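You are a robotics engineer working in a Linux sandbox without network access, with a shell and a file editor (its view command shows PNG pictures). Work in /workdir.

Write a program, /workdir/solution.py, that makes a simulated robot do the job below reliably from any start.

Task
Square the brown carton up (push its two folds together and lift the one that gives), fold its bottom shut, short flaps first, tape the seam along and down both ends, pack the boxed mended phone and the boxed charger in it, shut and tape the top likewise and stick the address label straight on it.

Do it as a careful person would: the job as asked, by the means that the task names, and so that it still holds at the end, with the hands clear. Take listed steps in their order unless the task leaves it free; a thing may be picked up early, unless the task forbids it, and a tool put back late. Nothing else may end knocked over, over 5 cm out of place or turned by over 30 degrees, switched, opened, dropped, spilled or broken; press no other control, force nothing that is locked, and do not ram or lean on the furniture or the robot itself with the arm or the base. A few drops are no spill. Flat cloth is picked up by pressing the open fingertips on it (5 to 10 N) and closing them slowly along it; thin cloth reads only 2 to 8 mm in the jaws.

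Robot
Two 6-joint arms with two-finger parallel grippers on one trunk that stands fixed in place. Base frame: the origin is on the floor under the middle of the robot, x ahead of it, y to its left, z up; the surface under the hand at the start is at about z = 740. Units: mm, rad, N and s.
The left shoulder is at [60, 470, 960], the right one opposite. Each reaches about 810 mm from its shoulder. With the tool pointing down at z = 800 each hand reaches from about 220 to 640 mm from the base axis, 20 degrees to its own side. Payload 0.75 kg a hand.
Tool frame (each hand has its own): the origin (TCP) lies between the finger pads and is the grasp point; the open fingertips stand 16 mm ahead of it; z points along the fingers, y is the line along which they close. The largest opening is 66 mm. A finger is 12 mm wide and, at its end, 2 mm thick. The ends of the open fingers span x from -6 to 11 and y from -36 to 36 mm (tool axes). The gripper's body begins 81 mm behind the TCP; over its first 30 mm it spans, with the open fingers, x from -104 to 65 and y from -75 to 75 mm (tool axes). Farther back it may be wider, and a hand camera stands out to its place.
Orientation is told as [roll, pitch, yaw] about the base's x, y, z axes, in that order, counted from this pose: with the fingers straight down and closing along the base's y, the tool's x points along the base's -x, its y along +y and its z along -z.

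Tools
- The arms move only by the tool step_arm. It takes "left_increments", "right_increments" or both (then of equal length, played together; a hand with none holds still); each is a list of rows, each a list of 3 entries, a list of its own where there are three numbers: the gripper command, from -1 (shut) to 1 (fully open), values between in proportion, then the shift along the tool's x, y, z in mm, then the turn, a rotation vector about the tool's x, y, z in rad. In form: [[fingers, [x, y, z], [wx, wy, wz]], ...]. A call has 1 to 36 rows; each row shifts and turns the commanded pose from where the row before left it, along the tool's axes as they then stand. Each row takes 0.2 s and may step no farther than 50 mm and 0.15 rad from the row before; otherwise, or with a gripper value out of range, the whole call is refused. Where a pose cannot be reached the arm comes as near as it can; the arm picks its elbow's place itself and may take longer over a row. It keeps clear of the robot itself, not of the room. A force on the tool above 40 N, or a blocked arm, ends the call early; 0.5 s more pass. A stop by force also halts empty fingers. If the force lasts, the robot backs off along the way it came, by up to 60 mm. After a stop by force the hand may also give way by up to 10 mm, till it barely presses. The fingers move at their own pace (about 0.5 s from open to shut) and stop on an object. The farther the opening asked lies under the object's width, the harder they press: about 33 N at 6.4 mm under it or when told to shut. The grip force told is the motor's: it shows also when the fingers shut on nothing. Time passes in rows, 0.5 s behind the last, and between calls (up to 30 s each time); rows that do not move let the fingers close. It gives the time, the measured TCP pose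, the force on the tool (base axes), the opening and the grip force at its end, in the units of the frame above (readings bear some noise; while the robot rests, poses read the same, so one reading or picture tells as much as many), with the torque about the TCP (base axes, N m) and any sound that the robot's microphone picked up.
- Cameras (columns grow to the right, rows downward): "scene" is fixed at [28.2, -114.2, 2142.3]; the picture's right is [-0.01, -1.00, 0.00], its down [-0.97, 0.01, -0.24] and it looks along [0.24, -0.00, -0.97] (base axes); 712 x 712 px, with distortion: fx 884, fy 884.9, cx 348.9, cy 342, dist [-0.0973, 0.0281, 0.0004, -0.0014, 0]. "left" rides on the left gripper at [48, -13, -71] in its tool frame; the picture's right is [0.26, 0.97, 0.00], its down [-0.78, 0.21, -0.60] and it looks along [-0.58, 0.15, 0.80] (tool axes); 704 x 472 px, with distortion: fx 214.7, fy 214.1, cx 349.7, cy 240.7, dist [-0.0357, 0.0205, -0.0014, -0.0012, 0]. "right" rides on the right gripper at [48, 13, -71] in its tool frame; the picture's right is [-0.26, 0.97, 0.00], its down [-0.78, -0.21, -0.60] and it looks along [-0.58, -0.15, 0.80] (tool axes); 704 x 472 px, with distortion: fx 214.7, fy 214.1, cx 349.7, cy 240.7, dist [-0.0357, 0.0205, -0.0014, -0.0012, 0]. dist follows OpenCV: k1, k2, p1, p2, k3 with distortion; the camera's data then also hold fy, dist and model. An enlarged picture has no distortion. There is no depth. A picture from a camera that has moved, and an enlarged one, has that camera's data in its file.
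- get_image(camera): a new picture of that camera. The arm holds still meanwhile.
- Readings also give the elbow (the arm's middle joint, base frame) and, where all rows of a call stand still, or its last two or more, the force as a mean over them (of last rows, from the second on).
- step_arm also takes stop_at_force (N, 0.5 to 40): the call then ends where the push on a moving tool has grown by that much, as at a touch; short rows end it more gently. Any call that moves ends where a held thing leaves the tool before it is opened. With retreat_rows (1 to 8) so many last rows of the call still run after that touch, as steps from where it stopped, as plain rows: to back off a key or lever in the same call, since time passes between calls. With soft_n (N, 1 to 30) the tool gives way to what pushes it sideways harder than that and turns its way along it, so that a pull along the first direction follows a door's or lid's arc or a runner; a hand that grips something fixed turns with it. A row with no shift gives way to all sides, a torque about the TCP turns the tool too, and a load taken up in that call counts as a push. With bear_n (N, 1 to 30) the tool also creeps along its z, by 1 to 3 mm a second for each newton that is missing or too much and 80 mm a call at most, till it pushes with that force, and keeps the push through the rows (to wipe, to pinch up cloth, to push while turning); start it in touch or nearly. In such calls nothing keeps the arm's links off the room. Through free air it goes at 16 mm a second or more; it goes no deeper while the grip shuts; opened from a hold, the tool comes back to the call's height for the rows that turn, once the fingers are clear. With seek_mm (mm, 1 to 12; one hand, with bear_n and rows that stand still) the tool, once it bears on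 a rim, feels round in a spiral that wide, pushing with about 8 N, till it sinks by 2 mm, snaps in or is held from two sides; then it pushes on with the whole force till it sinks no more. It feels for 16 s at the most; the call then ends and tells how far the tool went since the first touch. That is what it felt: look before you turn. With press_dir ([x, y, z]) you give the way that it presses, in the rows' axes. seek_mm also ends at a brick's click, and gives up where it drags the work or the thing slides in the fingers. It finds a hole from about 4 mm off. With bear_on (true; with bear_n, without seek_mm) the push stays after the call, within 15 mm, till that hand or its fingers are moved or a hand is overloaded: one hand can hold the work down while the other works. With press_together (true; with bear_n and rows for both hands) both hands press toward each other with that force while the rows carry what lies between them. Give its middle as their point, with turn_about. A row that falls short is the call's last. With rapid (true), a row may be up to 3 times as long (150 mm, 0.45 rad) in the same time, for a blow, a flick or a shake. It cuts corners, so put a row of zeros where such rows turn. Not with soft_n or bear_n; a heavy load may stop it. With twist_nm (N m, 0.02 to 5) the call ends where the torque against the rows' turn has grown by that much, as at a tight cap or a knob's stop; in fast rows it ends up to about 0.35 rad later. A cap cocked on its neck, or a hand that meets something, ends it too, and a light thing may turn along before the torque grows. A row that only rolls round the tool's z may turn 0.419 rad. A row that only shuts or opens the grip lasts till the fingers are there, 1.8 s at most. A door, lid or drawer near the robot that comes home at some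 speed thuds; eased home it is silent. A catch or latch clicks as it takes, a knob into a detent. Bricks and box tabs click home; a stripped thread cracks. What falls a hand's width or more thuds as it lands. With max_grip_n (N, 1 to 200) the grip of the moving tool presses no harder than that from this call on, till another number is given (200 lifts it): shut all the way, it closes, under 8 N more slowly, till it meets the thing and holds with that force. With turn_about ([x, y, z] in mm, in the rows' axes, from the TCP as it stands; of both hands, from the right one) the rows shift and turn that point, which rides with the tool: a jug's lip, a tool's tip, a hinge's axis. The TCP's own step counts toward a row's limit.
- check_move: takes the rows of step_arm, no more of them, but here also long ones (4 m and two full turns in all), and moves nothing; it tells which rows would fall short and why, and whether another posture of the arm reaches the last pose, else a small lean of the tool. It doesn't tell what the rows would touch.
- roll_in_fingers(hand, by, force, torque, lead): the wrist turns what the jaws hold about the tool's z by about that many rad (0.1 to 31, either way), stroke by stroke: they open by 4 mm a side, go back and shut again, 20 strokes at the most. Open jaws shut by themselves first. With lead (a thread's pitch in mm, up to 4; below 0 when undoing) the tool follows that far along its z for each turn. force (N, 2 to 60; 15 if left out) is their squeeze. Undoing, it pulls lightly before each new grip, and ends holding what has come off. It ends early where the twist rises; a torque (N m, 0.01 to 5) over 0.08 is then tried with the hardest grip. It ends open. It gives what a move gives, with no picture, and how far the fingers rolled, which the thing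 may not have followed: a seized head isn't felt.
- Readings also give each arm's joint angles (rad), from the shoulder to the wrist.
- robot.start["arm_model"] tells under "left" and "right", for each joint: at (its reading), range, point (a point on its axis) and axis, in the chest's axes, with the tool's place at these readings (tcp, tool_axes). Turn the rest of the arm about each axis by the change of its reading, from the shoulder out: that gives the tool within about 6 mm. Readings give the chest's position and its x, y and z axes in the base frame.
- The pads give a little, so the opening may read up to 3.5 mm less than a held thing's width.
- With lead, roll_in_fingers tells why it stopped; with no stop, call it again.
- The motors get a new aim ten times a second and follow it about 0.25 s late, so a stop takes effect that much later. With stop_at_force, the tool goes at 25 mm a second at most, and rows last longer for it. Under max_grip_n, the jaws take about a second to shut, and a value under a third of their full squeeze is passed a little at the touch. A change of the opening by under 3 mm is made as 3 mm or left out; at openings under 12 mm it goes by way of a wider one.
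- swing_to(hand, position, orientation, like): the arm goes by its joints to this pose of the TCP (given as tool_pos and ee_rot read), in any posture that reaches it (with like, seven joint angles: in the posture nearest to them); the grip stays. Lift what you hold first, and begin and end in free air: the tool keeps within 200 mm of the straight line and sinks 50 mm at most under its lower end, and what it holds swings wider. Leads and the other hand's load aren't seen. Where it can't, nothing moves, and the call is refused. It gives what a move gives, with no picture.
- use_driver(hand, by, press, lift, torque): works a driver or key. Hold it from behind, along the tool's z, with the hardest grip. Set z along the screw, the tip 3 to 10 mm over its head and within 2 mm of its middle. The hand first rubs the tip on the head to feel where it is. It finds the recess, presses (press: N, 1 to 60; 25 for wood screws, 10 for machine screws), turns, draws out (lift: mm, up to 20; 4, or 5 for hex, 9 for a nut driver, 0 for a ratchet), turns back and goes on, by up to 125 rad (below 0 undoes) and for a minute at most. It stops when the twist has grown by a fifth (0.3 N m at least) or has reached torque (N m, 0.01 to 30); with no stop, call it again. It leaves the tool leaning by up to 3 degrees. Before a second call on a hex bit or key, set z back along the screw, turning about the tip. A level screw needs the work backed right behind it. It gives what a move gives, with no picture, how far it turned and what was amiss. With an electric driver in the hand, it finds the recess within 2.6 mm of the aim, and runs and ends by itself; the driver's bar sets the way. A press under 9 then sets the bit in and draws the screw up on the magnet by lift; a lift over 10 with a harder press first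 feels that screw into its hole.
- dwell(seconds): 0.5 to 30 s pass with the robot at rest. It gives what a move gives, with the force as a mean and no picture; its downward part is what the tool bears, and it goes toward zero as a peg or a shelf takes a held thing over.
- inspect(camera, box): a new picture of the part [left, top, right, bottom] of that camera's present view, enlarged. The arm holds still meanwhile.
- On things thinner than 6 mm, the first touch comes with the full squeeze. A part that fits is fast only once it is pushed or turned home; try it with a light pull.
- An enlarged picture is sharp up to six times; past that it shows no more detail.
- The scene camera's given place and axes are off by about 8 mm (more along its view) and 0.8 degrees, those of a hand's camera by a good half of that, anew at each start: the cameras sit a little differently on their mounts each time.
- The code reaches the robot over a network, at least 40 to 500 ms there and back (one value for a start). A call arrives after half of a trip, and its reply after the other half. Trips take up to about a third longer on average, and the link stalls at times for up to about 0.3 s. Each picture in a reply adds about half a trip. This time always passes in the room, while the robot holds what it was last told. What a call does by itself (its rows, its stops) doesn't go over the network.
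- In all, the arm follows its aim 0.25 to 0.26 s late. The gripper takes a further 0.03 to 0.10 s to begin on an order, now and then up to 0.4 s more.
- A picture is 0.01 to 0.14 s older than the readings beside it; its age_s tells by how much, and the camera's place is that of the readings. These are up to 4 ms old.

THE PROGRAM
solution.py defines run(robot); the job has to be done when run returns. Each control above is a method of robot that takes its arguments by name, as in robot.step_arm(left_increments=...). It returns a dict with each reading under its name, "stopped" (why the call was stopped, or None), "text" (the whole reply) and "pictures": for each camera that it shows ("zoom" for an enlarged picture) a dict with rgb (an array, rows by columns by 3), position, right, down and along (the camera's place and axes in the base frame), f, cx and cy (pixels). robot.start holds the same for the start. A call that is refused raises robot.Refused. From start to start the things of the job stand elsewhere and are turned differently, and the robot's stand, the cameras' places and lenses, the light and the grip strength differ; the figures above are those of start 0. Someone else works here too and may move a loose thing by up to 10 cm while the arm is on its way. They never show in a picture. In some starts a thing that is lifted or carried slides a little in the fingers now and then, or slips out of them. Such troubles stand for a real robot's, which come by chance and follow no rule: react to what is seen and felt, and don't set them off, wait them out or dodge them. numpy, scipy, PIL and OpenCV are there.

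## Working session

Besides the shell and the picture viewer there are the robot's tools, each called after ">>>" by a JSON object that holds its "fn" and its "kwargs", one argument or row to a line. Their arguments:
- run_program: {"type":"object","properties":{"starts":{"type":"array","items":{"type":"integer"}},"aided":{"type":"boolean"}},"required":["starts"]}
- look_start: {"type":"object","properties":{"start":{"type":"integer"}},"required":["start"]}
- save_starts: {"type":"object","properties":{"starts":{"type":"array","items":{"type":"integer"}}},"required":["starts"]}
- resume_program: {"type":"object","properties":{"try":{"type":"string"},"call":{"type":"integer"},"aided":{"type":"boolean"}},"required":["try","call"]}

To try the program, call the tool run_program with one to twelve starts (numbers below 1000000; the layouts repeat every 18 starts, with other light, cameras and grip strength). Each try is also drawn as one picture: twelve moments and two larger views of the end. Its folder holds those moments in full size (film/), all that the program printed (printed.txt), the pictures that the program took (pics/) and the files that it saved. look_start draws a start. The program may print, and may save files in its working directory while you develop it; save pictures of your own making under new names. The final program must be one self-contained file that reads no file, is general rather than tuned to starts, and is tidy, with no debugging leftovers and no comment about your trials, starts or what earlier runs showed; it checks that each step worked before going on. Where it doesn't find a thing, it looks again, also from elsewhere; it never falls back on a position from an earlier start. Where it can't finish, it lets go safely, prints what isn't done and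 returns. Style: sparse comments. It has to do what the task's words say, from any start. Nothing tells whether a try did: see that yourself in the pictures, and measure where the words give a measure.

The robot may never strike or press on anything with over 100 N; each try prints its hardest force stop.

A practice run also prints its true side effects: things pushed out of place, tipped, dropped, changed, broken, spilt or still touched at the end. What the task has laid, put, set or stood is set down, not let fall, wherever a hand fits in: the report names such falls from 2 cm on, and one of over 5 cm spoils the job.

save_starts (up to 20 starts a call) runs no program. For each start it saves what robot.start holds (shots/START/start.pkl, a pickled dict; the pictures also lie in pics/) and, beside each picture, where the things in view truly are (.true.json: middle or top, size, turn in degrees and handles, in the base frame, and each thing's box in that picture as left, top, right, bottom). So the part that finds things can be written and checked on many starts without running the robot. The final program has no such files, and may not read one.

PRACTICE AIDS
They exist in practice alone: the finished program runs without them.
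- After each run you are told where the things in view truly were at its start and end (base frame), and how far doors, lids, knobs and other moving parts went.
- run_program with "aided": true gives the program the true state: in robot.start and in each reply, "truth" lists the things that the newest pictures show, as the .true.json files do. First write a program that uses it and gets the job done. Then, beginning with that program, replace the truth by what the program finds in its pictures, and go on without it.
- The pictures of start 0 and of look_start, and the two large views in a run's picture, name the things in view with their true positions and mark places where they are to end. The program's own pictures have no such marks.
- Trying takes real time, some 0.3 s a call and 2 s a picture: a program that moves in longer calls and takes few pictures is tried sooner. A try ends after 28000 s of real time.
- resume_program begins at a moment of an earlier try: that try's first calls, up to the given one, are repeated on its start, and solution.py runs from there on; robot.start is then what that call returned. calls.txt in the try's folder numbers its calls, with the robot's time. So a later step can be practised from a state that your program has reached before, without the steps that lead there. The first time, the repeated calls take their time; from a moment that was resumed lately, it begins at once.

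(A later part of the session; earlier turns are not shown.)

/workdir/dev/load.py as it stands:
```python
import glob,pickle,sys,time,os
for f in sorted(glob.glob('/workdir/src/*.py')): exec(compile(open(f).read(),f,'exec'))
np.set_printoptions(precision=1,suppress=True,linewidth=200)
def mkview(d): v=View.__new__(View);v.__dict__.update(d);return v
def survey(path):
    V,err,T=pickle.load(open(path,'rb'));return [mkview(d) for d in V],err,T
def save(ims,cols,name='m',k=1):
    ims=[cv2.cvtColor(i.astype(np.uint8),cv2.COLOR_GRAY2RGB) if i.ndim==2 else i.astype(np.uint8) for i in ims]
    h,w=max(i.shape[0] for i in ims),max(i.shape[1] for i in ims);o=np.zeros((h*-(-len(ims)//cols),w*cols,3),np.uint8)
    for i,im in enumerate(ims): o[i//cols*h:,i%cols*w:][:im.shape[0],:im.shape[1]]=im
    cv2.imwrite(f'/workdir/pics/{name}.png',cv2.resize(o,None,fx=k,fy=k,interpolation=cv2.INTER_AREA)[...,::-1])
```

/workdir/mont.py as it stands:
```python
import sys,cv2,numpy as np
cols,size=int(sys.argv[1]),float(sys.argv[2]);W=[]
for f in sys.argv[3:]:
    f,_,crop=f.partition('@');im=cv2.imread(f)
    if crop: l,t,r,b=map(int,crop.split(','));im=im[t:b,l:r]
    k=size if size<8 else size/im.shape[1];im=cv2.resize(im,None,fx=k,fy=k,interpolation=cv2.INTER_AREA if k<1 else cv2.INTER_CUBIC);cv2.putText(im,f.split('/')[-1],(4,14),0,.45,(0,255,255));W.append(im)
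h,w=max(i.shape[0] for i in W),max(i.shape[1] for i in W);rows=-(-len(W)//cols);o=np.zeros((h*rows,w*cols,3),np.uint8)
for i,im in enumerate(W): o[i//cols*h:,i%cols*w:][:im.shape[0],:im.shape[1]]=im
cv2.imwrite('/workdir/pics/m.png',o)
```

```bash
cd /workdir && cat dev/harness.py && cat dev/tapelog.py && cat dev/off2.py && ls runs | tail -20
```

```text
# ---- practice harness
import pickle,base64,time,traceback
LOG=open('log.txt','w') if not globals().get('OFFLINE') else open('/tmp/log.txt','w')
T={};NOW={};SHOTS=[];N=[0]
def log(*a): print(N[0],*a,file=LOG,flush=True)
def fm(v): return '['+' '.join(f'{x:.0f}' for x in np.ravel(v))+']'
def fc(c):
    if isinstance(c,Lying): return f'L({c.x:.0f},{c.y:.0f},{c.az:.0f}) th{c.angle:.1f}'
    if isinstance(c,Standing): return f'S({c.x:.0f},{c.y:.0f},{c.az:.0f}) z{c.level:.0f} s{fm(c.shorts)} l{fm(c.longs)} k{c.skew:.1f}'
    return str(c)
def absorb(r):
    if r.get('truth'):
        NOW.clear()
        for t in r['truth']: NOW[t['name'].replace('brown carton ','')]=t
        T.update(NOW)
_call=Rig.call
def call(self,name,**k):
    try: r=_call(self,name,**k)
    except Failed as e: N[0]+=REFUSED_COUNTS;log(name,'REFUSED',e);raise
    N[0]+=1;absorb(r)
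    if name in('step_arm','dwell'):
        sides=[s for s in SIDES if s+'_increments' in k or name=='dwell'];self.pending=(name,sides,len(k.get(sides[0]+'_increments',[])),r.get('heard'),r['stopped'],r.get('clock'))
        if r['stopped'] or name=='dwell' or 'max_grip_n' in k: flush(self)
    elif r.get('stopped') or r.get('heard'): log(name,r.get('stopped'),r.get('heard'))
    return r
REFUSED_COUNTS=1
def flush(rig):
    p=rig.__dict__.pop('pending',None)
    if p: log(p[0][:4],p[2],f't{p[5]:.0f}',' '.join(f'{s[0]}{fm(a.p)} e{fm(a.lag())} F{fm(a.force)} Ty{a.torque[1]:.2f} g{a.gap:.1f}' for s in p[1] for a in [rig.arm[s]]),p[3] or '',p[4] or '')
_play=Rig.play
def play(self,paths,**o):
    for side in paths:
        if self.arm[side].command is None: self.swing(side,self.arm[side].q)
    size=4 if any(self.arm[s].weight>3 for s in paths) else 36
    self.rows(*next(iter(paths.items())))
    for i in range(0,min(map(len,paths.values())),size): _play(self,{s:p[i:i+size] for s,p in paths.items()},**o);flush(self)
Rig.call,Rig.play=call,play
_view=Eyes.view
def view(self,picture,camera):
    v=_view(self,picture,camera);v.n=N[0];SHOTS.append(v);return v
Eyes.view=view
def true_carton(guess):
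    t=T['brown carton'];P=lambda k:vec(*NOW[k]['pivot'])
    th=next((a+b*NOW[k]['now'] for k,a,b in(('left wall',0,1),('right wall',0,1),('back wall',180,-1)) if k in NOW),None)
    if th is None: th=T['left wall']['now']
    if t['tilt']<20 and t['centre'][2]<760: return Lying(*t['centre'][:2],t['yaw'],th)
    if abs(t['tilt']-90)>12: raise Failed(f'carton tumbled {t}')
    c=vec(*t['centre']);e='bottom' if c[2]>830 else 'top';w=heading(t['yaw']);n=across(w);n=n*np.sign(n@(vec(*T['inside']['top'])-c))
    cs,sn=cos_sin(th);m=c+n*76.8*sn+w*75*cs;az=guess.az+wrap(t['yaw']-guess.az,180);u,v=heading(az),heading(az+90)
    longs,shorts=list(getattr(guess,'longs',(0,0))),list(getattr(guess,'shorts',(0,0)))
    for k,d,axis,out in(('front',-n,v,longs),('back',n,v,longs),('left',-w,u,shorts),('right',w,u,shorts)):
        if f'{k} {e} flap' in NOW: out[int(d@axis>0)]=NOW[f'{k} {e} flap']['now']
    return Standing(*m[:2],az,RIM_ON_FLAPS if e=='bottom' else RIM_UPRIGHT,tuple(shorts),tuple(longs),(90-th)*np.sign((w@u)*(n@v)))
NAMES={'charger':'boxed charger','phone':'boxed mended phone'}
def true_item(name):
    t=T[NAMES[name]];half=ITEMS[name]/2
    if t['tilt']>45: half=half[[0,2,1]]
    return Box(vec(*t['centre']),turn(Z,t['yaw']),half)
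def true_gun():
    t=T['red tape gun'];Q=turn(Z,t['yaw']);return Frame(vec(*t['centre'])-Q@GUN_MIDDLE,Q)
def true_label():
    t=T['address label'];return Frame(vec(*t['centre']),turn(Z,wrap(t['yaw']+90,180)))
class Free: pass
class TrueSight: pass
def true_held_gun(a):
    t=T['red tape gun'];c,h=(a.R.T@(vec(*p)-a.p) for p in(t['centre'],t['handles'][0]));d=DOWN@(c-h)
    G=DOWN@turn(Y,-np.degrees(np.arctan2(d[2],d[0])))@turn(Z,np.degrees(np.arctan2(d[1],np.hypot(d[0],d[2])))-10.3)
    return Frame(c-G@GUN_MIDDLE,G)
def par(h,h0): R=h.R@h0.R.T;return np.r_[h.p+h.R@GRASP-h0.p-h0.R@GRASP,np.degrees(rotvec(R))]
SCORE=[0]
_refine=refine
def refine(*a,**k):
    f=_refine(*a,**k);SCORE.append(f.score);return f
def versus(s,k,a,r):
    if r is None: return 'None'
    if k=='carton':
        try: t=true_carton(r)
        except Exception as e: return fc(r)+f' truth? {e}'
        return f"{fc(r)} sc{s.found['carton'][1]:.2f} err{fm([r.x-t.x,r.y-t.y,wrap(r.az-t.az,180)])}"+('' if type(t) is type(r) and t.level==r.level else ' WRONG STATE')+(f' true th{t.angle}' if isinstance(t,Lying) else f' true k{t.skew:.1f}')
    if k=='item': t=true_item(a[0]);return f"{a[0]} {fm(r.centre)} sc{s.found[a[0]][1]:.2f} err{fm([*(r.centre-t.centre),wrap(azimuth(r.R[:,0])-azimuth(t.R[:,0]),180)])}"
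    if k in('gun','label'): t=true_gun() if k=='gun' else true_label();return f"{fm(r.p)} {azimuth(r.R[:,0]):.0f} sc{s.found[k][1]:.2f} err{fm([*(r.p-t.p),wrap(azimuth(r.R[:,0])-azimuth(t.R[:,0]))])}"
    if k=='held_gun':
        arm=s.rig.arm['right'];t=true_held_gun(arm);return f"{fm(par(r,SQUARE_HOLD))} sc{max(SCORE[2::2]):.2f} true{fm(par(t,SQUARE_HOLD))} roller err{fm(arm.R@(r.p+r.R@ROLLER-t.p-t.R@ROLLER))}"
    if k=='held_item': return f"{fm(r.p-a[0].p)} {fm(np.degrees(rotvec(r.R@a[0].R.T)))} sc{max(SCORE[2::2]):.2f}"
    if k=='survey': return ' '.join([fc(r.flat),*[versus(s,'item',[n],b) for n,b in r.items.items()],versus(s,'gun',0,r.gun),versus(s,'label',0,r.label),f'front {r.front}'])
    return str(np.round(r,1)) if k in('held_label','label_at') else str(r)
def plain(x):
    if hasattr(x,'_fields'): return (type(x).__name__,[plain(k) for k in x],'nt')
    if isinstance(x,dict): return {k:plain(v) for k,v in x.items()}
    if isinstance(x,(tuple,list)): return type(x)(plain(k) for k in x)
    if type(x).__name__ in('Job','Rig','Arm','Planner','Eyes','View','Free','Sight','TrueSight','Recorded'): return (type(x).__name__,id(x),'ref')
    return x
def freeze(root,skip=('robot','rgb','swept','cache','found','near')):
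    objs={}
    def walk(x):
        if isinstance(x,dict): [walk(v) for v in x.values()]
        elif isinstance(x,(tuple,list)): [walk(v) for v in x]
        elif isinstance(plain(x),tuple) and id(x) not in objs:
            d={k:v for k,v in x.__dict__.items() if k not in skip};objs[id(x)]=plain(d);walk(d)
    walk(root);return plain(root),objs
def thaw(frozen):
    root,objs=frozen;made={}
    def up(x):
        if isinstance(x,tuple) and len(x)==3 and isinstance(x[2],str) and x[2]=='nt': return globals()[x[0]](*[up(k) for k in x[1]])
        if isinstance(x,tuple) and len(x)==3 and isinstance(x[2],str) and x[2]=='ref':
            if x[1] not in made: c=globals()[x[0]];made[x[1]]=o=c.__new__(c);o.__dict__.update(up(objs[x[1]]))
            return made[x[1]]
        if isinstance(x,dict): return {k:up(v) for k,v in x.items()}
        if isinstance(x,(tuple,list)): return type(x)(up(k) for k in x)
        return x
    return up(root)
RECORD=[]
class Recorded:
    def __init__(s,inner): s.inner=inner
    def __getattr__(s,k):
        if k=='inner' or k.startswith('__'): raise AttributeError(k)
        f=getattr(s.inner,k)
        if not callable(f): return f
        def g(*a):
            SHOTS.clear();del SCORE[1:];r=None;t0=time.process_time()
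            try: r=f(*a);return r
            finally:
                try: text=versus(s.inner,k,a,r) if k!='confirm' else a[0]+fm(vec(*SCORE[1:])*100)
                except Exception as e: text=f'{fc(r)} ({e!r})'
                log('SEE',k,text,f'{time.process_time()-t0:.1f}s')
                RECORD.append(freeze(dict(kind=k,args=a,result=r,views=list(SHOTS),arm=s.inner.rig.arm,truth=dict(NOW),step=STEP[0])))
        return g
STEP=[0]
def run(robot):
    first=0;absorb(robot.start)
    if RESUME:
        import zlib
        first,N[0],known,st=pickle.loads(zlib.decompress(base64.b64decode(RESUME)));job=thaw(st);T.update(known);job.rig.robot=robot;job.rig.boxes=job.planner.boxes;job.planner.swept=[]
        job.sight=job.sight.inner
        job.sight.found={}
    else: job=Job(robot)
    job.sight=Recorded(job.sight);steps=job.steps();t0=time.process_time();line=[]
    try:
        for k in range(first,min(len(steps),UNTIL)):
            STEP[0]=k
            if k: pickle.dump((k,N[0],T,freeze(job)),open(f'mark_{k}.pkl','wb'))
            log('==== STEP',k,steps[k][0])
            def step():
                try: steps[k][1]()
                except Failed as e: log('FAILED',e,'<'.join(f'{f.name}:{f.lineno}' for f in traceback.extract_tb(e.__traceback__)[::-1]));print(f'  @{N[0]} step {k}',end=' ');raise
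            job.attempt(step);log('DONE',fc(job.carton))
            if k in SHOW: print(k,fc(job.carton))
            if k==17 and 'address label' in T:
                c=true_carton(job.carton.facing(0));t=T['address label'];d=vec(*t['centre'])-c.at(0);print('label',fm([d@c.u,d@c.v,d[2]]),'skew',round(wrap(t['yaw']+90-c.az,180),1),t['tilt'])
        else:
            if UNTIL<len(steps): pickle.dump((UNTIL,N[0],T,freeze(job)),open(f'mark_{UNTIL}.pkl','wb'))
    except Failed: print('NOT DONE from',k,steps[k][0])
    finally: pickle.dump(RECORD,open('record.pkl','wb'));print('calls',N[0],'cpu',round(time.process_time()-t0))
import re,sys,glob
for d in sys.argv[1:]:
  for run in sorted(glob.glob(f'/workdir/runs/{d}')):
    txt=open(run+'/log.txt').read()
    for step in (7,16):
        m=re.search(rf'STEP {step} .*?(?===== STEP|\Z)',txt,re.S)
        if not m: continue
        parts=re.split(r'SEE held_gun.*\n',m.group(0).split('FAILED')[-1] if 'SEE taped' in m.group(0).split('FAILED')[-1] else m.group(0))
        out=[]
        for k,ax in ((2,0),(3,2),(4,0)):
            if k>=len(parts): break
            rows=re.findall(r'r\[.*?\] e\[(.*?)\] F\[.*?\] Ty(\S+) g\S+ ?(.*)',parts[k])
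            if k==4: rows=rows[:8]
            if k==3: rows=rows[:15]
            out.append(''.join(f"{int(e.split()[ax]):d}{'r' if 'rip' in h else ''}{'S' if 'snap' in h else ''} " for e,t,h in rows))
        print(run.split('start')[-1].rjust(2),step,'| '.join(out))
exec(open('rec.py').read())
def crop(v,centre,half,n=712):
    reach=min(half*v.f[0]/norm(centre-v.c),v.size.min()/2-1);m=np.clip(v.project(centre),reach,v.size-reach);d=unit(np.r_[(m-v.middle)/v.f,1])
    w=View.__new__(View);w.__dict__.update(v.__dict__);k=n/2/reach;w.f=v.f*k;w.middle=(v.middle-m)*k+n/2;w.size=vec(n,n)
    w.rgb=cv2.warpAffine(v.rgb,np.array([[k,0,n/2-m[0]*k],[0,k,n/2-m[1]*k]]),(n,n),flags=cv2.INTER_CUBIC);return w
class FakeEyes:
    def __init__(s,views): s.views=views;s.n=0
    def calibrate(s): pass
    def picture(s,camera):
        c=[v for v in s.views if v.camera==camera]
        return min(c,key=lambda v:v.f[0]) if camera=='scene' else c[-1]
    def zoom(s,centre,half,whole=None):
        s.n+=1;c=[v for v in s.views if v.camera=='scene' and v.inside(v.project(centre+vec((1,1,0),(1,-1,0),(-1,1,0),(-1,-1,0))*half*.55)).all()]
        v=max(c,key=lambda v:v.f[0]) if c else s.picture('scene');return crop(v,centre,half)
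class FakeRig:
    def __init__(s,arm): s.arm,s.boxes,s.hull=arm,{'platform':PLATFORM},TABLE_TOP
    def park(s,*a): pass
    def enter(s,*a): print('  [elsewhere]',end='');raise Failed()
def sight(r):
    s=Sight.__new__(Sight);s.rig=FakeRig(r['arm']);s.eyes=FakeEyes(r['views']);s.table={};s.found={};s.doubted={};s.last=None;return s
SC=[]
_f=fitted
def fitted(m,p,x=None,**o):
    f=_f(m,p,x,**o);SC.append((m,p,f));return f
065_start5
065_start6
065_start8
066_start5
067_start8
068_start8
069_start8
070_start5
071_start5
072_start5
073_start5
074_start5
075_start0
075_start3
075_start9
076_start0
077_start0
077_start11
077_start12
077_start9
```

```bash
cd /workdir && grep -n "STEP\|FAILED\|SEE" runs/077_start12/log.txt | sed -n '1,200p' | cut -c1-230 | tail -50
```

```text
256:318 SEE held_gun [-5 -1 4 0 -3 11] sc0.67 true[-4 -0 -1 -0 -1 10] roller err[-2 1 -2] 0.4s
265:329 SEE held_gun [-7 -1 4 0 -2 10] sc0.69 true[-5 2 2 -0 -1 9] roller err[-5 -1 -3] 0.4s
273:337 SEE held_gun [-7 0 4 0 -1 -0] sc0.62 true[-12 0 1 0 -0 -1] roller err[-4 -4 0] 0.4s
278:343 SEE carton S(378,-152,3) z916 s[90 90] l[90 90] k2.1 sc0.60 err[-3 -1 -0] true k2.2 0.2s
279:343 SEE taped True 0.0s
281:343 ==== STEP 8 turn it over
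282:344 SEE carton S(379,-152,3) z916 s[90 90] l[90 90] k2.1 sc0.60 err[-3 -1 -0] true k2.2 0.2s
283:345 SEE carton S(378,-152,3) z916 s[90 90] l[90 90] k2.3 sc0.60 err[-4 -1 -0] true k2.2 0.2s
288:352 SEE confirm carton[56] 0.1s
297:363 SEE carton S(401,-110,-1) z842 s[-0 1] l[1 1] k-2.0 sc0.73 err[-2 -1 -0] true k-2.2 0.8s
299:363 ==== STEP 9 spread the top flaps
300:364 SEE carton S(401,-109,-1) z842 s[-1 1] l[1 0] k-2.0 sc0.73 err[-2 -1 -0] true k-2.2 0.8s
303:369 SEE confirm carton[72] 0.1s
309:377 SEE carton S(396,-108,-1) z842 s[-0 1] l[-19 -16] k-2.1 sc0.68 err[-2 -1 0] true k-2.2 0.8s
311:377 ==== STEP 10 turn it for packing
312:378 SEE carton S(396,-108,-1) z842 s[-0 1] l[-19 -16] k-2.0 sc0.67 err[-2 -1 0] true k-2.2 0.8s
315:382 SEE confirm carton[68] 0.1s
322:390 SEE carton S(355,12,90) z842 s[0 0] l[-19 -16] k-2.2 sc0.68 err[-2 -1 -0] true k-2.2 0.8s
324:390 ==== STEP 11 pack the charger
325:391 SEE carton S(355,12,90) z842 s[0 1] l[-19 -16] k-2.1 sc0.69 err[-2 -1 -0] true k-2.2 0.8s
326:391 SEE inside False 0.0s
327:392 SEE item charger [557 151 755] sc0.56 err[-1 -3 0 -0] 0.0s
330:396 SEE confirm charger[49] 0.0s
337:404 SEE held_item [-1 0 0] [-0 -0 -0] sc0.77 0.3s
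339:406 SEE held_item [-0 0 -1] [-0 -0 -0] sc0.78 0.3s
344:412 SEE carton S(356,12,-90) z842 s[1 0] l[-16 -18] k-2.1 sc0.67 err[-2 -1 -0] true k-2.2 0.8s
345:412 SEE inside True 0.0s
347:412 ==== STEP 12 pack the phone
348:413 SEE carton S(355,12,-90) z842 s[1 0] l[-16 -19] k-2.1 sc0.67 err[-2 -1 -0] true k-2.2 0.8s
349:413 SEE inside False 0.0s
350:414 SEE item phone [424 302 765] sc0.62 err[0 -1 -4 0] 0.0s
353:418 SEE confirm phone[63] 0.0s
360:426 SEE held_item [-2 0 -4] [-0 0 0] sc0.75 0.3s
362:428 SEE held_item [0 0 0] [-0 0 0] sc0.77 0.3s
367:434 SEE carton S(355,12,-90) z842 s[1 0] l[-16 -19] k-2.0 sc0.67 err[-2 -1 -0] true k-2.2 0.8s
368:434 SEE inside True 0.0s
370:434 ==== STEP 13 fold the short top flaps
371:435 SEE carton S(355,12,-90) z842 s[1 1] l[-16 -19] k-2.1 sc0.67 err[-2 -1 -0] true k-2.2 0.8s
376:442 SEE confirm carton[67] 0.1s
389:457 SEE carton S(355,10,-90) z842 s[94 85] l[-16 -18] k-2.2 sc0.69 err[-2 -1 0] true k-2.2 0.8s
391:457 ==== STEP 14 turn it for taping
392:458 SEE carton S(355,10,-90) z842 s[94 86] l[-16 -19] k-2.2 sc0.72 err[-2 -1 -0] true k-2.2 0.8s
395:462 SEE confirm carton[72] 0.1s
400:466 FAILED the left arm cannot reach [398. -48. 964.] rows:328<play:2188<follow:374<go:377<swivel:1933<<lambda>:1640<step:2297
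406:484 SEE carton S(339,-112,90) z842 s[46 94] l[-55 -17] k1.6 sc0.37 err[-61 36 -89] true k-2.2 13.1s
407:484 FAILED the left arm cannot reach enter:472<swivel:1923<<lambda>:1640<step:2297
414:501 SEE carton S(360,-177,89) z842 s[47 -14] l[-21 -11] k0.9 sc0.60 err[-39 -29 -90] true k-2.2 6.2s
415:501 FAILED the left arm cannot reach enter:472<swivel:1923<<lambda>:1640<step:2297
418:507 SEE carton S(355,-186,91) z842 s[37 -18] l[-48 -4] k2.1 sc0.37 err[-44 -38 -88] true k-2.2 4.5s
419:507 FAILED the left arm cannot reach enter:472<swivel:1923<<lambda>:1640<step:2297
```

```bash
cd /workdir && sed -n '391,425p' runs/077_start12/log.txt | cut -c1-200; ls runs/077_start12 runs/077_start12/film | head -40
```

```text
457 ==== STEP 14 turn it for taping
458 SEE carton S(355,10,-90) z842 s[94 86] l[-16 -19] k-2.2 sc0.72 err[-2 -1 -0] true k-2.2 0.8s
459 step 1 t898 l[224 563 1139] e[-1 -0 -2] F[-1 -1 -0] Ty-0.06 g32.9  
460 step 26 t904 l[242 10 966] e[-1 0 2] F[-2 6 -1] Ty0.04 g32.9  
462 SEE confirm carton[72] 0.1s
463 step 2 t906 l[261 12 906] e[1 2 0] F[0 -2 2] Ty0.05 g32.9  
464 step 1 t907 l[261 12 904] e[1 2 -2] F[-1 4 1] Ty-0.02 g2.4  
465 step 25 t912 l[397 -63 905] e[-1 2 -2] F[-8 9 -2] Ty-0.22 g2.4  
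466 step 1 t913 l[397 -64 907] e[-0 1 0] F[-5 8 -1] Ty-0.13 g33.6  
466 FAILED the left arm cannot reach [398. -48. 964.] rows:328<play:2188<follow:374<go:377<swivel:1933<<lambda>:1640<step:2297
467 step 31 t920 l[226 563 1143] e[1 0 3] F[2 1 4] Ty-0.01 g33.6  
472 step 1 t925 l[224 563 1140] e[-1 -0 -0] F[-2 0 3] Ty0.10 g66.1  
473 step 21 t930 l[309 82 995] e[1 -2 0] F[-3 6 -1] Ty0.11 g66.1  
477 step 6 t936 l[376 266 1010] e[-0 -0 1] F[5 -4 2] Ty-0.06 g66.1  
481 step 5 t941 l[347 94 991] e[4 -1 -1] F[-3 4 -2] Ty0.03 g66.1  
484 SEE carton S(339,-112,90) z842 s[46 94] l[-55 -17] k1.6 sc0.37 err[-61 36 -89] true k-2.2 13.1s
484 FAILED the left arm cannot reach enter:472<swivel:1923<<lambda>:1640<step:2297
485 step 8 t949 l[343 96 1072] e[-0 1 -1] F[-3 5 -3] Ty-0.09 g66.1  
486 step 20 t953 l[225 562 1142] e[-0 -1 1] F[3 0 3] Ty-0.13 g66.1  
491 step 1 t958 r[225 -562 1134] e[-1 1 -3] F[0 2 -1] Ty0.00 g65.8  
492 step 18 t962 r[312 -153 1005] e[3 -2 -1] F[-4 -4 -2] Ty0.13 g65.8  
496 step 18 t969 r[227 -560 1138] e[1 3 1] F[3 -1 3] Ty-0.12 g65.8  
498 step 13 t973 l[378 266 1007] e[2 0 -2] F[-5 3 -0] Ty0.10 g66.1  
501 SEE carton S(360,-177,89) z842 s[47 -14] l[-21 -11] k0.9 sc0.60 err[-39 -29 -90] true k-2.2 6.2s
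501 FAILED the left arm cannot reach enter:472<swivel:1923<<lambda>:1640<step:2297
502 step 8 t979 l[376 265 1087] e[-0 -1 -1] F[-5 3 -4] Ty-0.13 g66.1  
503 step 13 t982 l[227 563 1143] e[2 -0 2] F[2 2 4] Ty0.12 g66.1  
507 SEE carton S(355,-186,91) z842 s[37 -18] l[-48 -4] k2.1 sc0.37 err[-44 -38 -88] true k-2.2 4.5s
507 FAILED the left arm cannot reach enter:472<swivel:1923<<lambda>:1640<step:2297
runs/077_start12:
calls.txt
film
film.png
log.txt
mark_1.pkl
mark_10.pkl
mark_11.pkl
mark_12.pkl
mark_13.pkl
mark_14.pkl
mark_2.pkl
mark_3.pkl
mark_4.pkl
mark_5.pkl
mark_6.pkl
mark_7.pkl
mark_8.pkl
mark_9.pkl
pics
printed.txt
record.pkl
solution.py

runs/077_start12/film:
00_0s.png
01_42s.png
02_61s.png
03_97s.png
04_145s.png
05_210s.png
06_319s.png
07_481s.png
08_632s.png
09_778s.png
10_921s.png
11_986s.png
```

```bash
cd /workdir && cat src/b_cal.py; cat dev/rec.py
```

```text
# ------------------------------------------------------------- calibration

VIEWS = {'left': [[-.6, .52, .73, -.05, 1.94, .54], [-.23, .25, 1.87, -1.16, 1.13, 1.99],
                  [.4, -.04, 2.39, -.9, 1.2, 1.75], [.05, .24, 1.79, -.88, 1.35, -.54],
                  [-.53, .14, 2.01, -1.44, .83, -1.12], [-.61, -.03, 1.85, -.93, .36, .96],
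                  [-1.38, -.25, 2.2, 1.13, .75, -1.13], [-1.3, -.07, 2.11, .88, 1.01, -2.26]],
         'right': [[1.59, -.3, 2.25, -1.17, 1.43, 1.36], [1.32, -.03, 2.39, -1.59, .45, 1.5],
                   [.73, .36, 1.11, -.44, 1.96, 2.03], [.42, .47, 1.03, .87, 1.6, .73],
                   [.02, .27, 1.85, .93, 1.29, -1.7], [-.54, .08, 2.33, 1.12, 1.63, .23],
                   [.6, .07, 2.16, 1.46, .52, .83], [-.37, -.72, 2.38, 1.05, 1.07, .39]]}
# Planes on which pictures are laid flat for matching: corner, step to the right, step down, size.
SHEETS = [(vec(780, 650, 785), vec(0, -1.1, 0), vec(-1.1, 0, 0), (1300, 600)),
          (vec(790, 150, 1060), vec(0, -1.1, 0), vec(-0.45, 0, -1), (720, 340))]
# Unknowns: camera shift, camera turn and, for an arm, joint offsets and shift of its base.
UNKNOWNS = {'left': slice(0, 15), 'right': slice(15, 30), 'scene': slice(30, 36)}
SPREAD = np.r_[np.tile([3, 3, 7] + [.006] * 3 + [.02, .01, .01, .05, .03, .03, 4, 4, 1.5], 2), [8] * 3, [.012] * 3]


class View:
    """A picture with its camera; q holds the joint angles for a hand's camera."""

    def __init__(self, picture, camera, q=None):
        self.rgb, self.camera, self.q = picture['rgb'], camera, q
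        u, _, vt = np.linalg.svd(np.c_[picture['right'], picture['down'], picture['along']])
        self.told = self.c, self.R = vec(*picture['position']), u @ vt
        self.f = vec(picture['f'], picture.get('fy', picture['f']))
        self.middle = vec(picture['cx'], picture['cy']) - 0.5
        self.dist = vec(*picture.get('dist', [0] * 5))
        self.size = vec(*self.rgb.shape[1::-1])

    def corrected(self, unknowns):
        (c, R), x = self.told, unknowns[UNKNOWNS[self.camera]]
        if self.q is None:
            return c + x[:3], R @ from_rotvec(x[3:6])
        (p0, R0), (p1, R1) = forward(self.camera, self.q), forward(self.camera, self.q + x[6:12])
        return p1 + x[12:] + R1 @ (R0.T @ (c - p0) + x[:3]), R1 @ R0.T @ R @ from_rotvec(x[3:6])

    def project(self, points):
        d = (points - self.c) @ self.R
        x, y = np.moveaxis(np.clip(d[..., :2] / np.maximum(d[..., 2:], 1e-3), -3, 3), -1, 0)
        k1, k2, p1, p2, k3 = self.dist
        r = x * x + y * y
        return np.stack([x * k + 2 * p1 * x * y + p2 * (r + 2 * x * x),
                         y * k + p1 * (r + 2 * y * y) + 2 * p2 * x * y], -1) * self.f + self.middle

    def inside(self, pixels, border=0):
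        return ((pixels > border) & (pixels < self.size - 1 - border)).all(-1)

    def reduced(self, k):
        view = copy(self)
        view.rgb = cv2.resize(self.rgb, None, fx=1 / k, fy=1 / k, interpolation=cv2.INTER_AREA)
        view.f, view.middle, view.size = self.f / k, (self.middle + 0.5) / k - 0.5, self.size / k
        return view

    def sheet(self, corner, right, down, size):
        """The picture laid onto a plane, and where that plane is in view."""
        i, j = np.meshgrid(np.arange(size[0]), np.arange(size[1]))
        pixels = self.project(corner + i[..., None] * right + j[..., None] * down).astype(np.float32)
        return cv2.remap(self.rgb, pixels, None, cv2.INTER_CUBIC, borderMode=cv2.BORDER_REPLICATE), self.inside(pixels)


def features(view, sheet):
    """Rays (camera axes) to the picture's corners and blobs, and what they look like."""
    image, seen = view.sheet(*sheet)
    image = cv2.cvtColor(image, cv2.COLOR_RGB2GRAY)
    sift = cv2.SIFT_create(1200, contrastThreshold=0.02)
    found = sift.detect(image, cv2.erode(seen.astype(np.uint8), np.ones((9, 9))))
    found = {(round(k.pt[0]), round(k.pt[1])): k for k in found if k.size < 14}
    if len(found) < 5:
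        return None
    found, looks = sift.compute(image, [cv2.KeyPoint(*k.pt, k.size, 0, k.response, k.octave) for k in found.values()])
    xy = np.array([k.pt for k in found]) - 0.25
    rays = (sheet[0] + xy[:, :1] * sheet[1] + xy[:, 1:] * sheet[2] - view.c) @ view.R
    return unit(rays), np.sqrt(looks / np.maximum(looks.sum(1, keepdims=True), 1))


def meet(c1, d1, c2, d2):
    """How far two rays miss each other, how far along each that is, and the sine between them."""
    n = np.cross(d1, d2)
    nn = np.maximum((n * n).sum(-1), 1e-9)
    b = c2 - c1
    return (b * n).sum(-1) / np.sqrt(nn), (np.cross(b, d2) * n).sum(-1) / nn, (np.cross(b, d1) * n).sum(-1) / nn, np.sqrt(nn)


def matches(views):
    """Rows of: two views, and the ray in each to one and the same feature."""
    out = []
    for sheet in SHEETS:
        found = [features(view, sheet) for view in views]
        for i, j in product(range(len(views)), repeat=2):
            if j >= i or not found[i] or not found[j] or views[i].camera == views[j].camera == 'scene':
                continue
            likeness = found[i][1] @ found[j][1].T
            best = likeness.argmax(1)
            second, first = np.sqrt(np.maximum(2 - 2 * np.sort(likeness, 1)[:, -2:], 0)).T
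            rays = found[i][0], found[j][0][best]
            miss, t1, t2, sine = meet(views[i].c, rays[0] @ views[i].R.T, views[j].c, rays[1] @ views[j].R.T)
            height = views[i].c[2] + t1 * (rays[0] @ views[i].R[2])
            good = np.flatnonzero((first < 0.8 * second) & (first < 0.5) & (likeness.argmax(0)[best] == np.arange(len(best)))
                                  & (abs(miss) < 70) & (t1 > 90) & (t2 > 90) & (abs(height - 875) < 275) & (sine > 0.15))
            if len(good) >= 4:
                out += [(i, j, *rays[0][k], *rays[1][k]) for k in good[np.argsort(first[good])][:60]]
    return np.array(out).reshape(-1, 8)


def calibrate(views):
    """The errors of joints and cameras that make the views agree, and how many matches bear them out."""
    pairs = matches(views)
    first, second = pairs[:, :2].T.astype(int)
    focal = vec(*[min(view.f[0], 2000) for view in views])

    def misses(x):
        c, R = map(np.array, zip(*[view.corrected(x) for view in views]))
        miss, t1, t2, _ = meet(c[first], np.einsum('nij,nj->ni', R[first], pairs[:, 2:5]),
                               c[second], np.einsum('nij,nj->ni', R[second], pairs[:, 5:]))
        return miss, np.sqrt((t1 / focal[first]) ** 2 + (t2 / focal[second]) ** 2 + 1)

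    x = np.zeros(len(SPREAD))
    for scale in (12, 6, 3, 1.5, 1, 0.6, 0.4, 0.4, 0.4):
        miss, noise = misses(x)
        weight = 1 / (1 + (miss / noise / scale) ** 2) / noise / max(scale, 1)
        J = np.array([(misses(x + dx)[0] - miss) * weight / 0.01 for dx in np.diag(SPREAD * 0.01)]).T
        x = x - SPREAD * np.linalg.solve(J.T @ J + np.eye(len(x)), J.T @ (miss * weight) + x / SPREAD)
    miss, noise = misses(x)
    return x, (abs(miss) < noise).sum()


class Eyes:
    """Takes pictures, with the cameras' places put right."""

    def __init__(self, rig):
        self.rig = rig
        self.errors = np.zeros(len(SPREAD))
        self.whole = View(rig.robot.start['pictures']['scene'], 'scene')

    def view(self, picture, camera):
        view = View(picture, camera, self.rig.arm[camera].q if camera in SIDES else None)
        view.c, view.R = view.corrected(self.errors)
        return view

    def picture(self, camera):
        return self.view(self.rig.call('get_image', camera=camera)['pictures'][camera], camera)

    def zoom(self, centre, half, whole=None):
        """An enlarged part of the scene camera's view, or of the given one."""
        whole = whole if whole and whole.camera in SIDES else self.whole
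        reach = min(half * whole.f[0] / norm(centre - whole.c), whole.size.min() / 2 - 1)
        middle = np.clip(whole.project(centre), reach, whole.size - reach)
        box = [int(k) for k in np.r_[middle - reach, middle + reach]]
        return self.view(self.rig.call('inspect', camera=whole.camera, box=box)['pictures']['zoom'], whole.camera)

    def calibrate(self):
        rig = self.rig
        rig.glide(PARK)
        views = [self.zoom(vec(480, 80, 780), 330), self.zoom(vec(520, -340, 780), 330)]
        for goals in zip(*VIEWS.values()):
            rig.glide({side: vec(*q) for side, q in zip(SIDES, goals)})
            views += [self.picture(side) for side in SIDES]
        rig.glide(PARK)
        self.errors, support = calibrate(views)
        if support < 300:
            raise Failed('the cameras could not be calibrated')
        for side, arm in rig.arm.items():
            arm.offsets, arm.shift = np.split(self.errors[UNKNOWNS[side]][6:], [6])
            rig.swing(side, PARK[side])
        for view in views + [self.whole]:
            view.c, view.R = view.corrected(self.errors)
        return views
exec(open('/workdir/dev/load.py').read())
OFFLINE=True;_k=(Rig.call,Rig.play,Eyes.view,run)
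exec(open('/workdir/dev/harness.py').read())
Rig.call,Rig.play,Eyes.view,run=_k
def records(run,kinds=None,steps=None):
    d=glob.glob(f'/workdir/runs/{run}')[0];out=[]
    import json
    files=[(int(os.path.basename(f).split('_')[0]),f[:-4]+'png',json.load(open(f))) for f in glob.glob(d+'/pics/*.json') if 'true' not in f];files.sort(key=lambda k:k[0]);last=[0]
    def find(v):
        c=[(n,f) for n,f,j in files if n>last[0] and norm(vec(*j['position'])-v.told[0])<.06 and abs(j['f']-v.f[0])<.06 and abs(j['cx']-.5-v.middle[0])<.06 and abs(j['cy']-.5-v.middle[1])<.06]
        last[0]=c[0][0];return c[0][1]
    for i,f in enumerate(pickle.load(open(d+'/record.pkl','rb'))):
        r=thaw(f);r['i']=i;r['run']=os.path.basename(d)
        for v in r['views']: v.path=find(v)
        if kinds and f[0]['kind'] not in kinds or steps is not None and f[0]['step'] not in steps: continue
        for v in r['views']: v.rgb=cv2.imread(v.path)[...,::-1].copy()
        out.append(r)
    return out
RUNS=['064_start1','064_start7']+[f'065_start{k}' for k in (0,2,4,5,6,8,10)]
def draw(pic,shape,k=1,col=(0,255,255),im=None,length=12):
    if im is None: im=cv2.resize(pic.view.rgb,None,fx=k,fy=k,interpolation=cv2.INTER_CUBIC)
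    i,t=pic.pieces(shape,length)
    for p in pic.view.project(on_lines(segments(shape),i,t[:,2:7:4])): cv2.line(im,*[tuple(((q+.5)*k*16-8).astype(int)) for q in p],col,1,cv2.LINE_AA,4)
    return im
def model(c):
    if isinstance(c,Lying): return lying_shape,list(c),(6,6,2,4)
    return (lambda *x:standing_shape(c.level,*x)),[c.x,c.y,c.az,c.skew,*c.shorts,*c.longs],(6,6,2,2,6,6,6,6)
```

```bash
cd /workdir && python3 mont.py 2 0.8 runs/077_start12/film/09_778s.png runs/077_start12/film/10_921s.png runs/077_start12/film/11_986s.png $(ls runs/077_start12/pics/*zoom.png | tail -1); ls runs/077_start12/pics | tail -30
```

```text
523_zoom.json
523_zoom.png
526_left.json
526_left.png
527_zoom.json
527_zoom.png
530_left.json
530_left.png
531_zoom.json
531_zoom.png
535_zoom.json
535_zoom.png
536_scene.json
536_scene.png
537_zoom.json
537_zoom.png
541_right.json
541_right.png
542_zoom.json
542_zoom.png
547_left.json
547_left.png
548_zoom.json
548_zoom.png
552_zoom.json
552_zoom.png
553_scene.json
553_scene.png
554_zoom.json
554_zoom.png
```

View /workdir/pics/m.png

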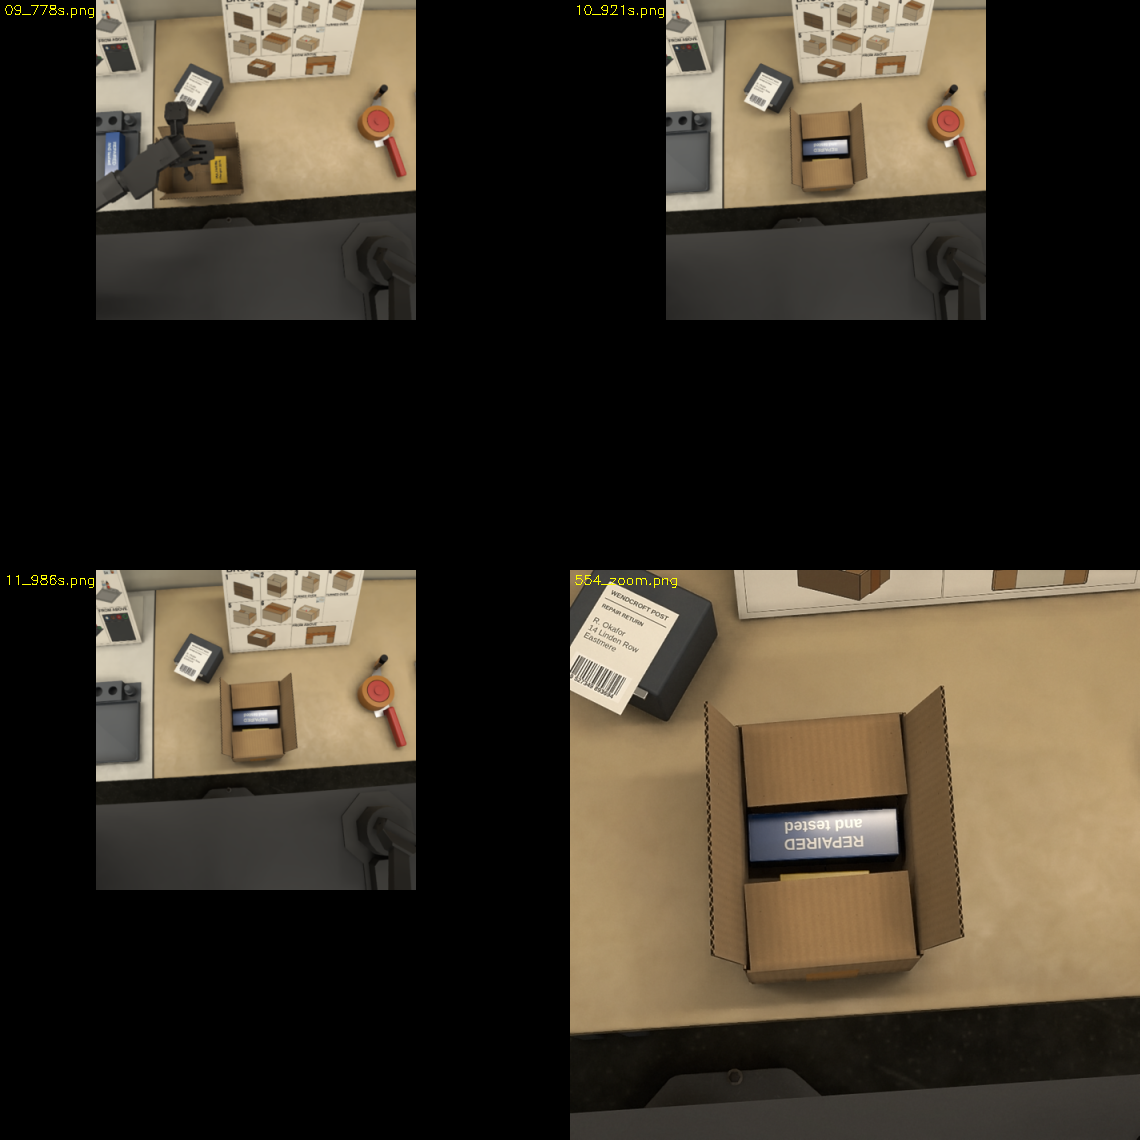

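```bash
cd /workdir && awk '/STEP 7/,/FAILED/' runs/077_start0/log.txt | cut -c1-170 | sed -n '1,14p;48,100p'
```

```text
202 ==== STEP 7 tape the bottom
203 SEE carton S(378,-140,1) z916 s[95 93] l[54 53] k2.5 sc0.69 err[7 0 1] true k2.6 0.8s
204 SEE gun [255 -514 769] 10 sc0.71 err[9 1 0 -0] 0.1s
205 step 1 t437 r[225 -574 1146] e[-2 0 0] F[-1 -0 1] Ty0.09 g65.9  
206 step 10 t440 r[364 -494 848] e[-1 1 -1] F[0 0 3] Ty0.15 g65.9  
208 SEE confirm gun[64] 0.0s
209 step 6 t442 r[365 -496 768] e[-1 -1 -1] F[2 -1 2] Ty0.09 g65.9  
210 step 1 t443 r[364 -496 767] e[-1 -1 -2] F[4 -0 7] Ty0.29 g21.8  
211 step 15 t447 r[405 -466 873] e[-1 -1 -2] F[1 -1 1] Ty-0.22 g21.8  
212 step 20 t452 r[428 -362 1103] e[1 0 -4] F[0 -1 -7] Ty0.11 g21.8  
213 SEE held_gun [0 0 -4 0 -0 0] sc0.66 true[-2 -6 -6 0 1 1] roller err[6 -1 4] 0.4s
214 step 1 t453 l[229 569 1140] e[-0 -0 -2] F[-1 1 2] Ty0.06 g65.9  
215 step 35 t461 l[326 -134 997] e[1 -1 4] F[-3 8 -2] Ty0.06 g65.9  
217 SEE confirm carton[70] 0.1s
252 step 4 t504 r[375 -139 1124] e[1 -1 0] F[7 2 4] Ty-0.03 g21.8 rip 
253 step 3 t505 r[360 -138 1124] e[3 -1 0] F[6 2 3] Ty-0.04 g21.8  
254 step 4 t506 r[338 -139 1123] e[3 -1 -0] F[6 1 4] Ty-0.11 g21.8 rip 
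255 step 2 t507 r[326 -139 1123] e[3 -1 -0] F[6 2 3] Ty-0.10 g21.8  
256 step 4 t509 r[305 -137 1123] e[1 0 -0] F[6 1 2] Ty-0.10 g21.8 rip 
257 step 2 t510 r[295 -137 1122] e[2 0 -0] F[5 1 2] Ty-0.11 g21.8 rip 
258 step 4 t511 r[274 -138 1121] e[5 -0 0] F[5 2 5] Ty-0.22 g21.8  
259 step 2 t512 r[263 -139 1121] e[4 -0 0] F[5 2 4] Ty-0.28 g21.8 rip 
260 step 4 t513 r[241 -139 1120] e[4 -1 -0] F[5 2 3] Ty-0.23 g21.8 rip 
261 step 1 t514 r[236 -139 1119] e[3 -1 -0] F[4 3 2] Ty-0.15 g21.8  
262 step 4 t516 r[222 -139 1123] e[-2 0 3] F[4 2 -4] Ty0.23 g21.8  
263 step 4 t517 r[204 -138 1115] e[-1 1 2] F[5 4 -4] Ty0.22 g21.8  
264 step 4 t518 r[186 -139 1108] e[-2 1 0] F[4 4 -5] Ty0.20 g21.8  
265 step 4 t520 r[167 -139 1101] e[-2 1 -0] F[5 4 -5] Ty0.22 g21.8  
266 step 4 t521 r[148 -139 1096] e[-2 1 3] F[3 3 -4] Ty0.26 g21.8  
267 step 4 t522 r[137 -139 1078] e[-2 -2 -4] F[0 -0 -0] Ty0.28 g21.8  
268 step 4 t524 r[123 -138 1065] e[-2 1 -2] F[0 -0 -0] Ty0.30 g21.8  
269 step 4 t525 r[110 -139 1050] e[-1 0 -3] F[0 -1 -1] Ty0.27 g21.8  
270 step 4 t527 r[97 -139 1038] e[-1 -0 -2] F[0 -0 -0] Ty0.30 g21.8  
271 step 3 t528 r[94 -139 1015] e[-2 -0 -4] F[1 0 0] Ty0.32 g21.8  
272 SEE held_gun [-2 -0 -5 -0 1 0] sc0.65 true[1 -5 -4 0 1 0] roller err[5 -1 2] 0.4s
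273 step 3 t530 r[102 -136 1016] e[-3 4 -2] F[-5 -4 -0] Ty0.49 g21.8  
274 step 2 t530 r[104 -134 1017] e[-4 6 -2] F[-6 -2 -2] Ty0.64 g21.8 rip 
275 step 1 t531 r[105 -134 1017] e[-5 6 -5] F[-5 -2 0] Ty0.88 g22.2  
276 step 1 t532 r[105 -134 1016] e[-5 6 -7] F[-6 -1 -1] Ty0.88 g22.6  
277 step 1 t533 r[105 -133 1017] e[-5 6 -7] F[-4 0 -4] Ty1.01 g23.4  
278 step 4 t535 r[108 -135 1005] e[-7 5 -4] F[-8 -4 -2] Ty0.77 g23.4 rip 
279 step 3 t536 r[118 -135 1003] e[-6 6 -2] F[-11 -3 1] Ty0.86 g23.4  
280 step 1 t536 r[134 -137 1015] e[-5 2 -3] F[-4 2 -10] Ty0.95 g23.8  
281 step 1 t537 r[145 -136 1024] e[-4 1 -1] F[-5 1 -11] Ty0.98 g23.8  
282 step 1 t538 r[156 -136 1031] e[-4 3 -0] F[-5 1 -10] Ty0.88 g23.8 snap 
283 step 4 t540 r[144 -136 1052] e[2 3 3] F[2 1 -9] Ty0.25 g23.8  
284 step 4 t541 r[140 -137 1087] e[1 3 3] F[2 0 -9] Ty0.25 g23.8  
285 step 4 t542 r[135 -137 1125] e[-0 2 5] F[3 1 -9] Ty0.25 g23.8  
286 SEE held_gun [-3 -0 -3 -0 -1 10] sc0.71 true[-1 -8 -4 -0 -0 9] roller err[5 0 3] 0.4s
287 step 6 t545 l[357 -76 975] e[0 -1 -0] F[-0 0 -3] Ty-0.03 g65.9  
288 step 28 t551 l[229 569 1141] e[0 -0 -1] F[2 0 3] Ty-0.15 g65.9  
290 step 4 t553 r[207 -191 1161] e[-1 3 3] F[0 1 -8] Ty0.22 g23.8  
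291 step 4 t554 r[317 -231 1168] e[-1 1 2] F[-4 0 -6] Ty0.19 g23.8  
292 step 4 t556 r[411 -326 1157] e[-0 1 1] F[-5 1 -6] Ty0.15 g23.8  
293 step 1 t556 r[428 -356 1151] e[-0 3 0] F[-4 1 -5] Ty0.12 g23.4  
294 step 2 t557 r[429 -357 1111] e[-0 1 -0] F[1 -0 -3] Ty0.15 g23.4  
296 SEE held_gun [-5 -0 -3 0 1 9] sc0.73 true[-5 -8 -7 0 1 9] roller err[9 -1 3] 0.4s
297 step 4 t560 r[412 -376 1077] e[-4 1 -2] F[2 2 -2] Ty0.18 g23.4  
298 step 4 t561 r[395 -396 1031] e[-3 2 -2] F[0 1 -2] Ty0.24 g23.4  
299 step 4 t563 r[390 -420 978] e[-3 -2 -5] F[-4 2 -2] Ty0.31 g23.4  
300 step 4 t564 r[388 -439 927] e[-2 -1 -4] F[-5 1 0] Ty0.04 g24.2  
301 step 4 t565 r[389 -443 919] e[6 -4 -3] F[0 0 -1] Ty-0.01 g0.0  stopped in row 1 (right hand): the held thing left the tool; the commanded pose is now the measured one
301 FAILED stopped in row 1 (right hand): the held thing left the tool; the commanded pose is now the measured one check:318<play:348<play:2189<follow:374<go:377<return_g
```

```bash
cd /workdir && grep -n "FAILED" runs/075_start3/log.txt | head -3; awk '/STEP 7/,/FAILED/' runs/075_start3/log.txt | cut -c1-170 | grep -n "SEE\|thud" ; awk '/STEP 7/,/FAILED/' runs/075_start3/log.txt | cut -c1-170 | tail -24
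```

```text
228:284 FAILED stopped (right hand): the held thing left the tool; the commanded pose is now the measured one check:318<swing:311<travel:465<enter:475<return_gun:1969<tape:2042<step:2270
241:319 FAILED the gun was not found find:1481<gun:1533<g:2247<take_gun:1944<tape:2031<step:2270
253:352 FAILED the gun was not found find:1481<gun:1533<g:2247<take_gun:1944<tape:2031<step:2270
2:190 SEE carton S(423,-164,-3) z916 s[94 94] l[53 43] k2.6 sc0.71 err[3 0 -0] true k2.6 0.8s
3:191 SEE gun [349 -461 769] 10 sc0.69 err[3 3 0 -0] 0.1s
6:195 SEE confirm gun[66] 0.0s
11:200 SEE held_gun [-1 0 2 0 -1 -0] sc0.67 true[1 -2 -2 0 -0 -0] roller err[3 1 -2] 0.4s
14:204 SEE confirm carton[75] 0.1s
20:211 SEE held_gun [-2 0 2 -0 -2 -0] sc0.66 true[-2 -3 -2 0 -1 -0] roller err[4 1 -1] 0.4s
22:213 SEE held_gun [-1 0 2 -0 -1 -0] sc0.68 true[1 -3 -2 0 -0 -1] roller err[3 1 -1] 0.4s
37:228 SEE held_gun [-7 0 2 -0 -1 -1] sc0.65 true[-5 -3 -1 0 -0 -1] roller err[2 2 -1] 0.4s
70:261 SEE held_gun [-7 -0 2 0 -2 -0] sc0.69 true[-3 -0 -0 0 -1 -0] roller err[3 -1 -1] 0.3s
84:275 SEE held_gun [-8 -1 2 0 -2 9] sc0.72 true[-4 -3 -1 -0 -2 8] roller err[2 1 -2] 0.3s
91:283 step 2 t578 r[516 -314 1120] e[0 -0 5] F[1 1 2] Ty0.06 g11.9 thud 
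261 SEE held_gun [-7 -0 2 0 -2 -0] sc0.69 true[-3 -0 -0 0 -1 -0] roller err[3 -1 -1] 0.3s
262 step 3 t547 r[143 -150 1017] e[-3 1 -2] F[-4 -3 -2] Ty0.30 g21.6  
263 step 2 t548 r[146 -149 1019] e[-3 3 -1] F[-4 -2 -3] Ty0.40 g21.6  
264 step 1 t549 r[146 -150 1019] e[-4 2 -4] F[-2 1 -8] Ty0.76 g21.9 rip 
265 step 1 t550 r[146 -150 1020] e[-4 2 -4] F[-4 2 -12] Ty0.83 g22.7  
266 step 1 t550 r[146 -150 1021] e[-4 2 -4] F[-2 2 -9] Ty0.95 g23.5  
267 step 4 t552 r[152 -150 1008] e[-4 2 -4] F[-8 -2 -1] Ty0.72 g23.5 rip 
268 step 3 t553 r[160 -150 1005] e[-4 3 -2] F[-9 -2 0] Ty0.73 g23.5 rip 
269 step 1 t554 r[175 -152 1016] e[-4 1 -3] F[-2 2 -11] Ty0.78 g23.5  
270 step 1 t555 r[186 -152 1026] e[-4 1 -2] F[-3 1 -10] Ty0.79 g23.5  
271 step 1 t556 r[198 -153 1034] e[-4 1 -1] F[-4 0 -9] Ty0.73 g23.5 snap 
272 step 4 t558 r[184 -152 1055] e[-1 2 1] F[1 0 -8] Ty0.28 g23.5  
273 step 4 t559 r[180 -152 1091] e[-2 1 3] F[2 -0 -8] Ty0.20 g23.5  
274 step 4 t561 r[176 -153 1127] e[-2 0 3] F[2 1 -8] Ty0.28 g23.5  
275 SEE held_gun [-8 -1 2 0 -2 9] sc0.72 true[-4 -3 -1 -0 -2 8] roller err[2 1 -2] 0.3s
276 step 6 t563 l[408 -97 974] e[2 1 -1] F[-2 0 -4] Ty-0.13 g65.9  
277 step 30 t570 l[226 571 1141] e[-1 -1 1] F[3 1 3] Ty-0.15 g65.9  
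279 step 4 t572 r[285 -149 1161] e[-3 1 -0] F[-4 -1 -5] Ty0.25 g23.5  
280 step 4 t574 r[399 -193 1174] e[-2 -1 -0] F[-4 -1 -5] Ty0.18 g23.2  
281 step 4 t576 r[497 -283 1160] e[-2 -1 -1] F[-5 1 -5] Ty0.18 g22.7  
282 step 1 t576 r[516 -312 1154] e[-5 -0 -2] F[-6 1 -6] Ty0.17 g22.7  
283 step 2 t578 r[516 -314 1120] e[0 -0 5] F[1 1 2] Ty0.06 g11.9 thud 
284 swing_to stopped (right hand): the held thing left the tool; the commanded pose is now the measured one None
284 FAILED stopped (right hand): the held thing left the tool; the commanded pose is now the measured one check:318<swing:311<travel:465<enter:475<return_gun:1969<tape:20
```

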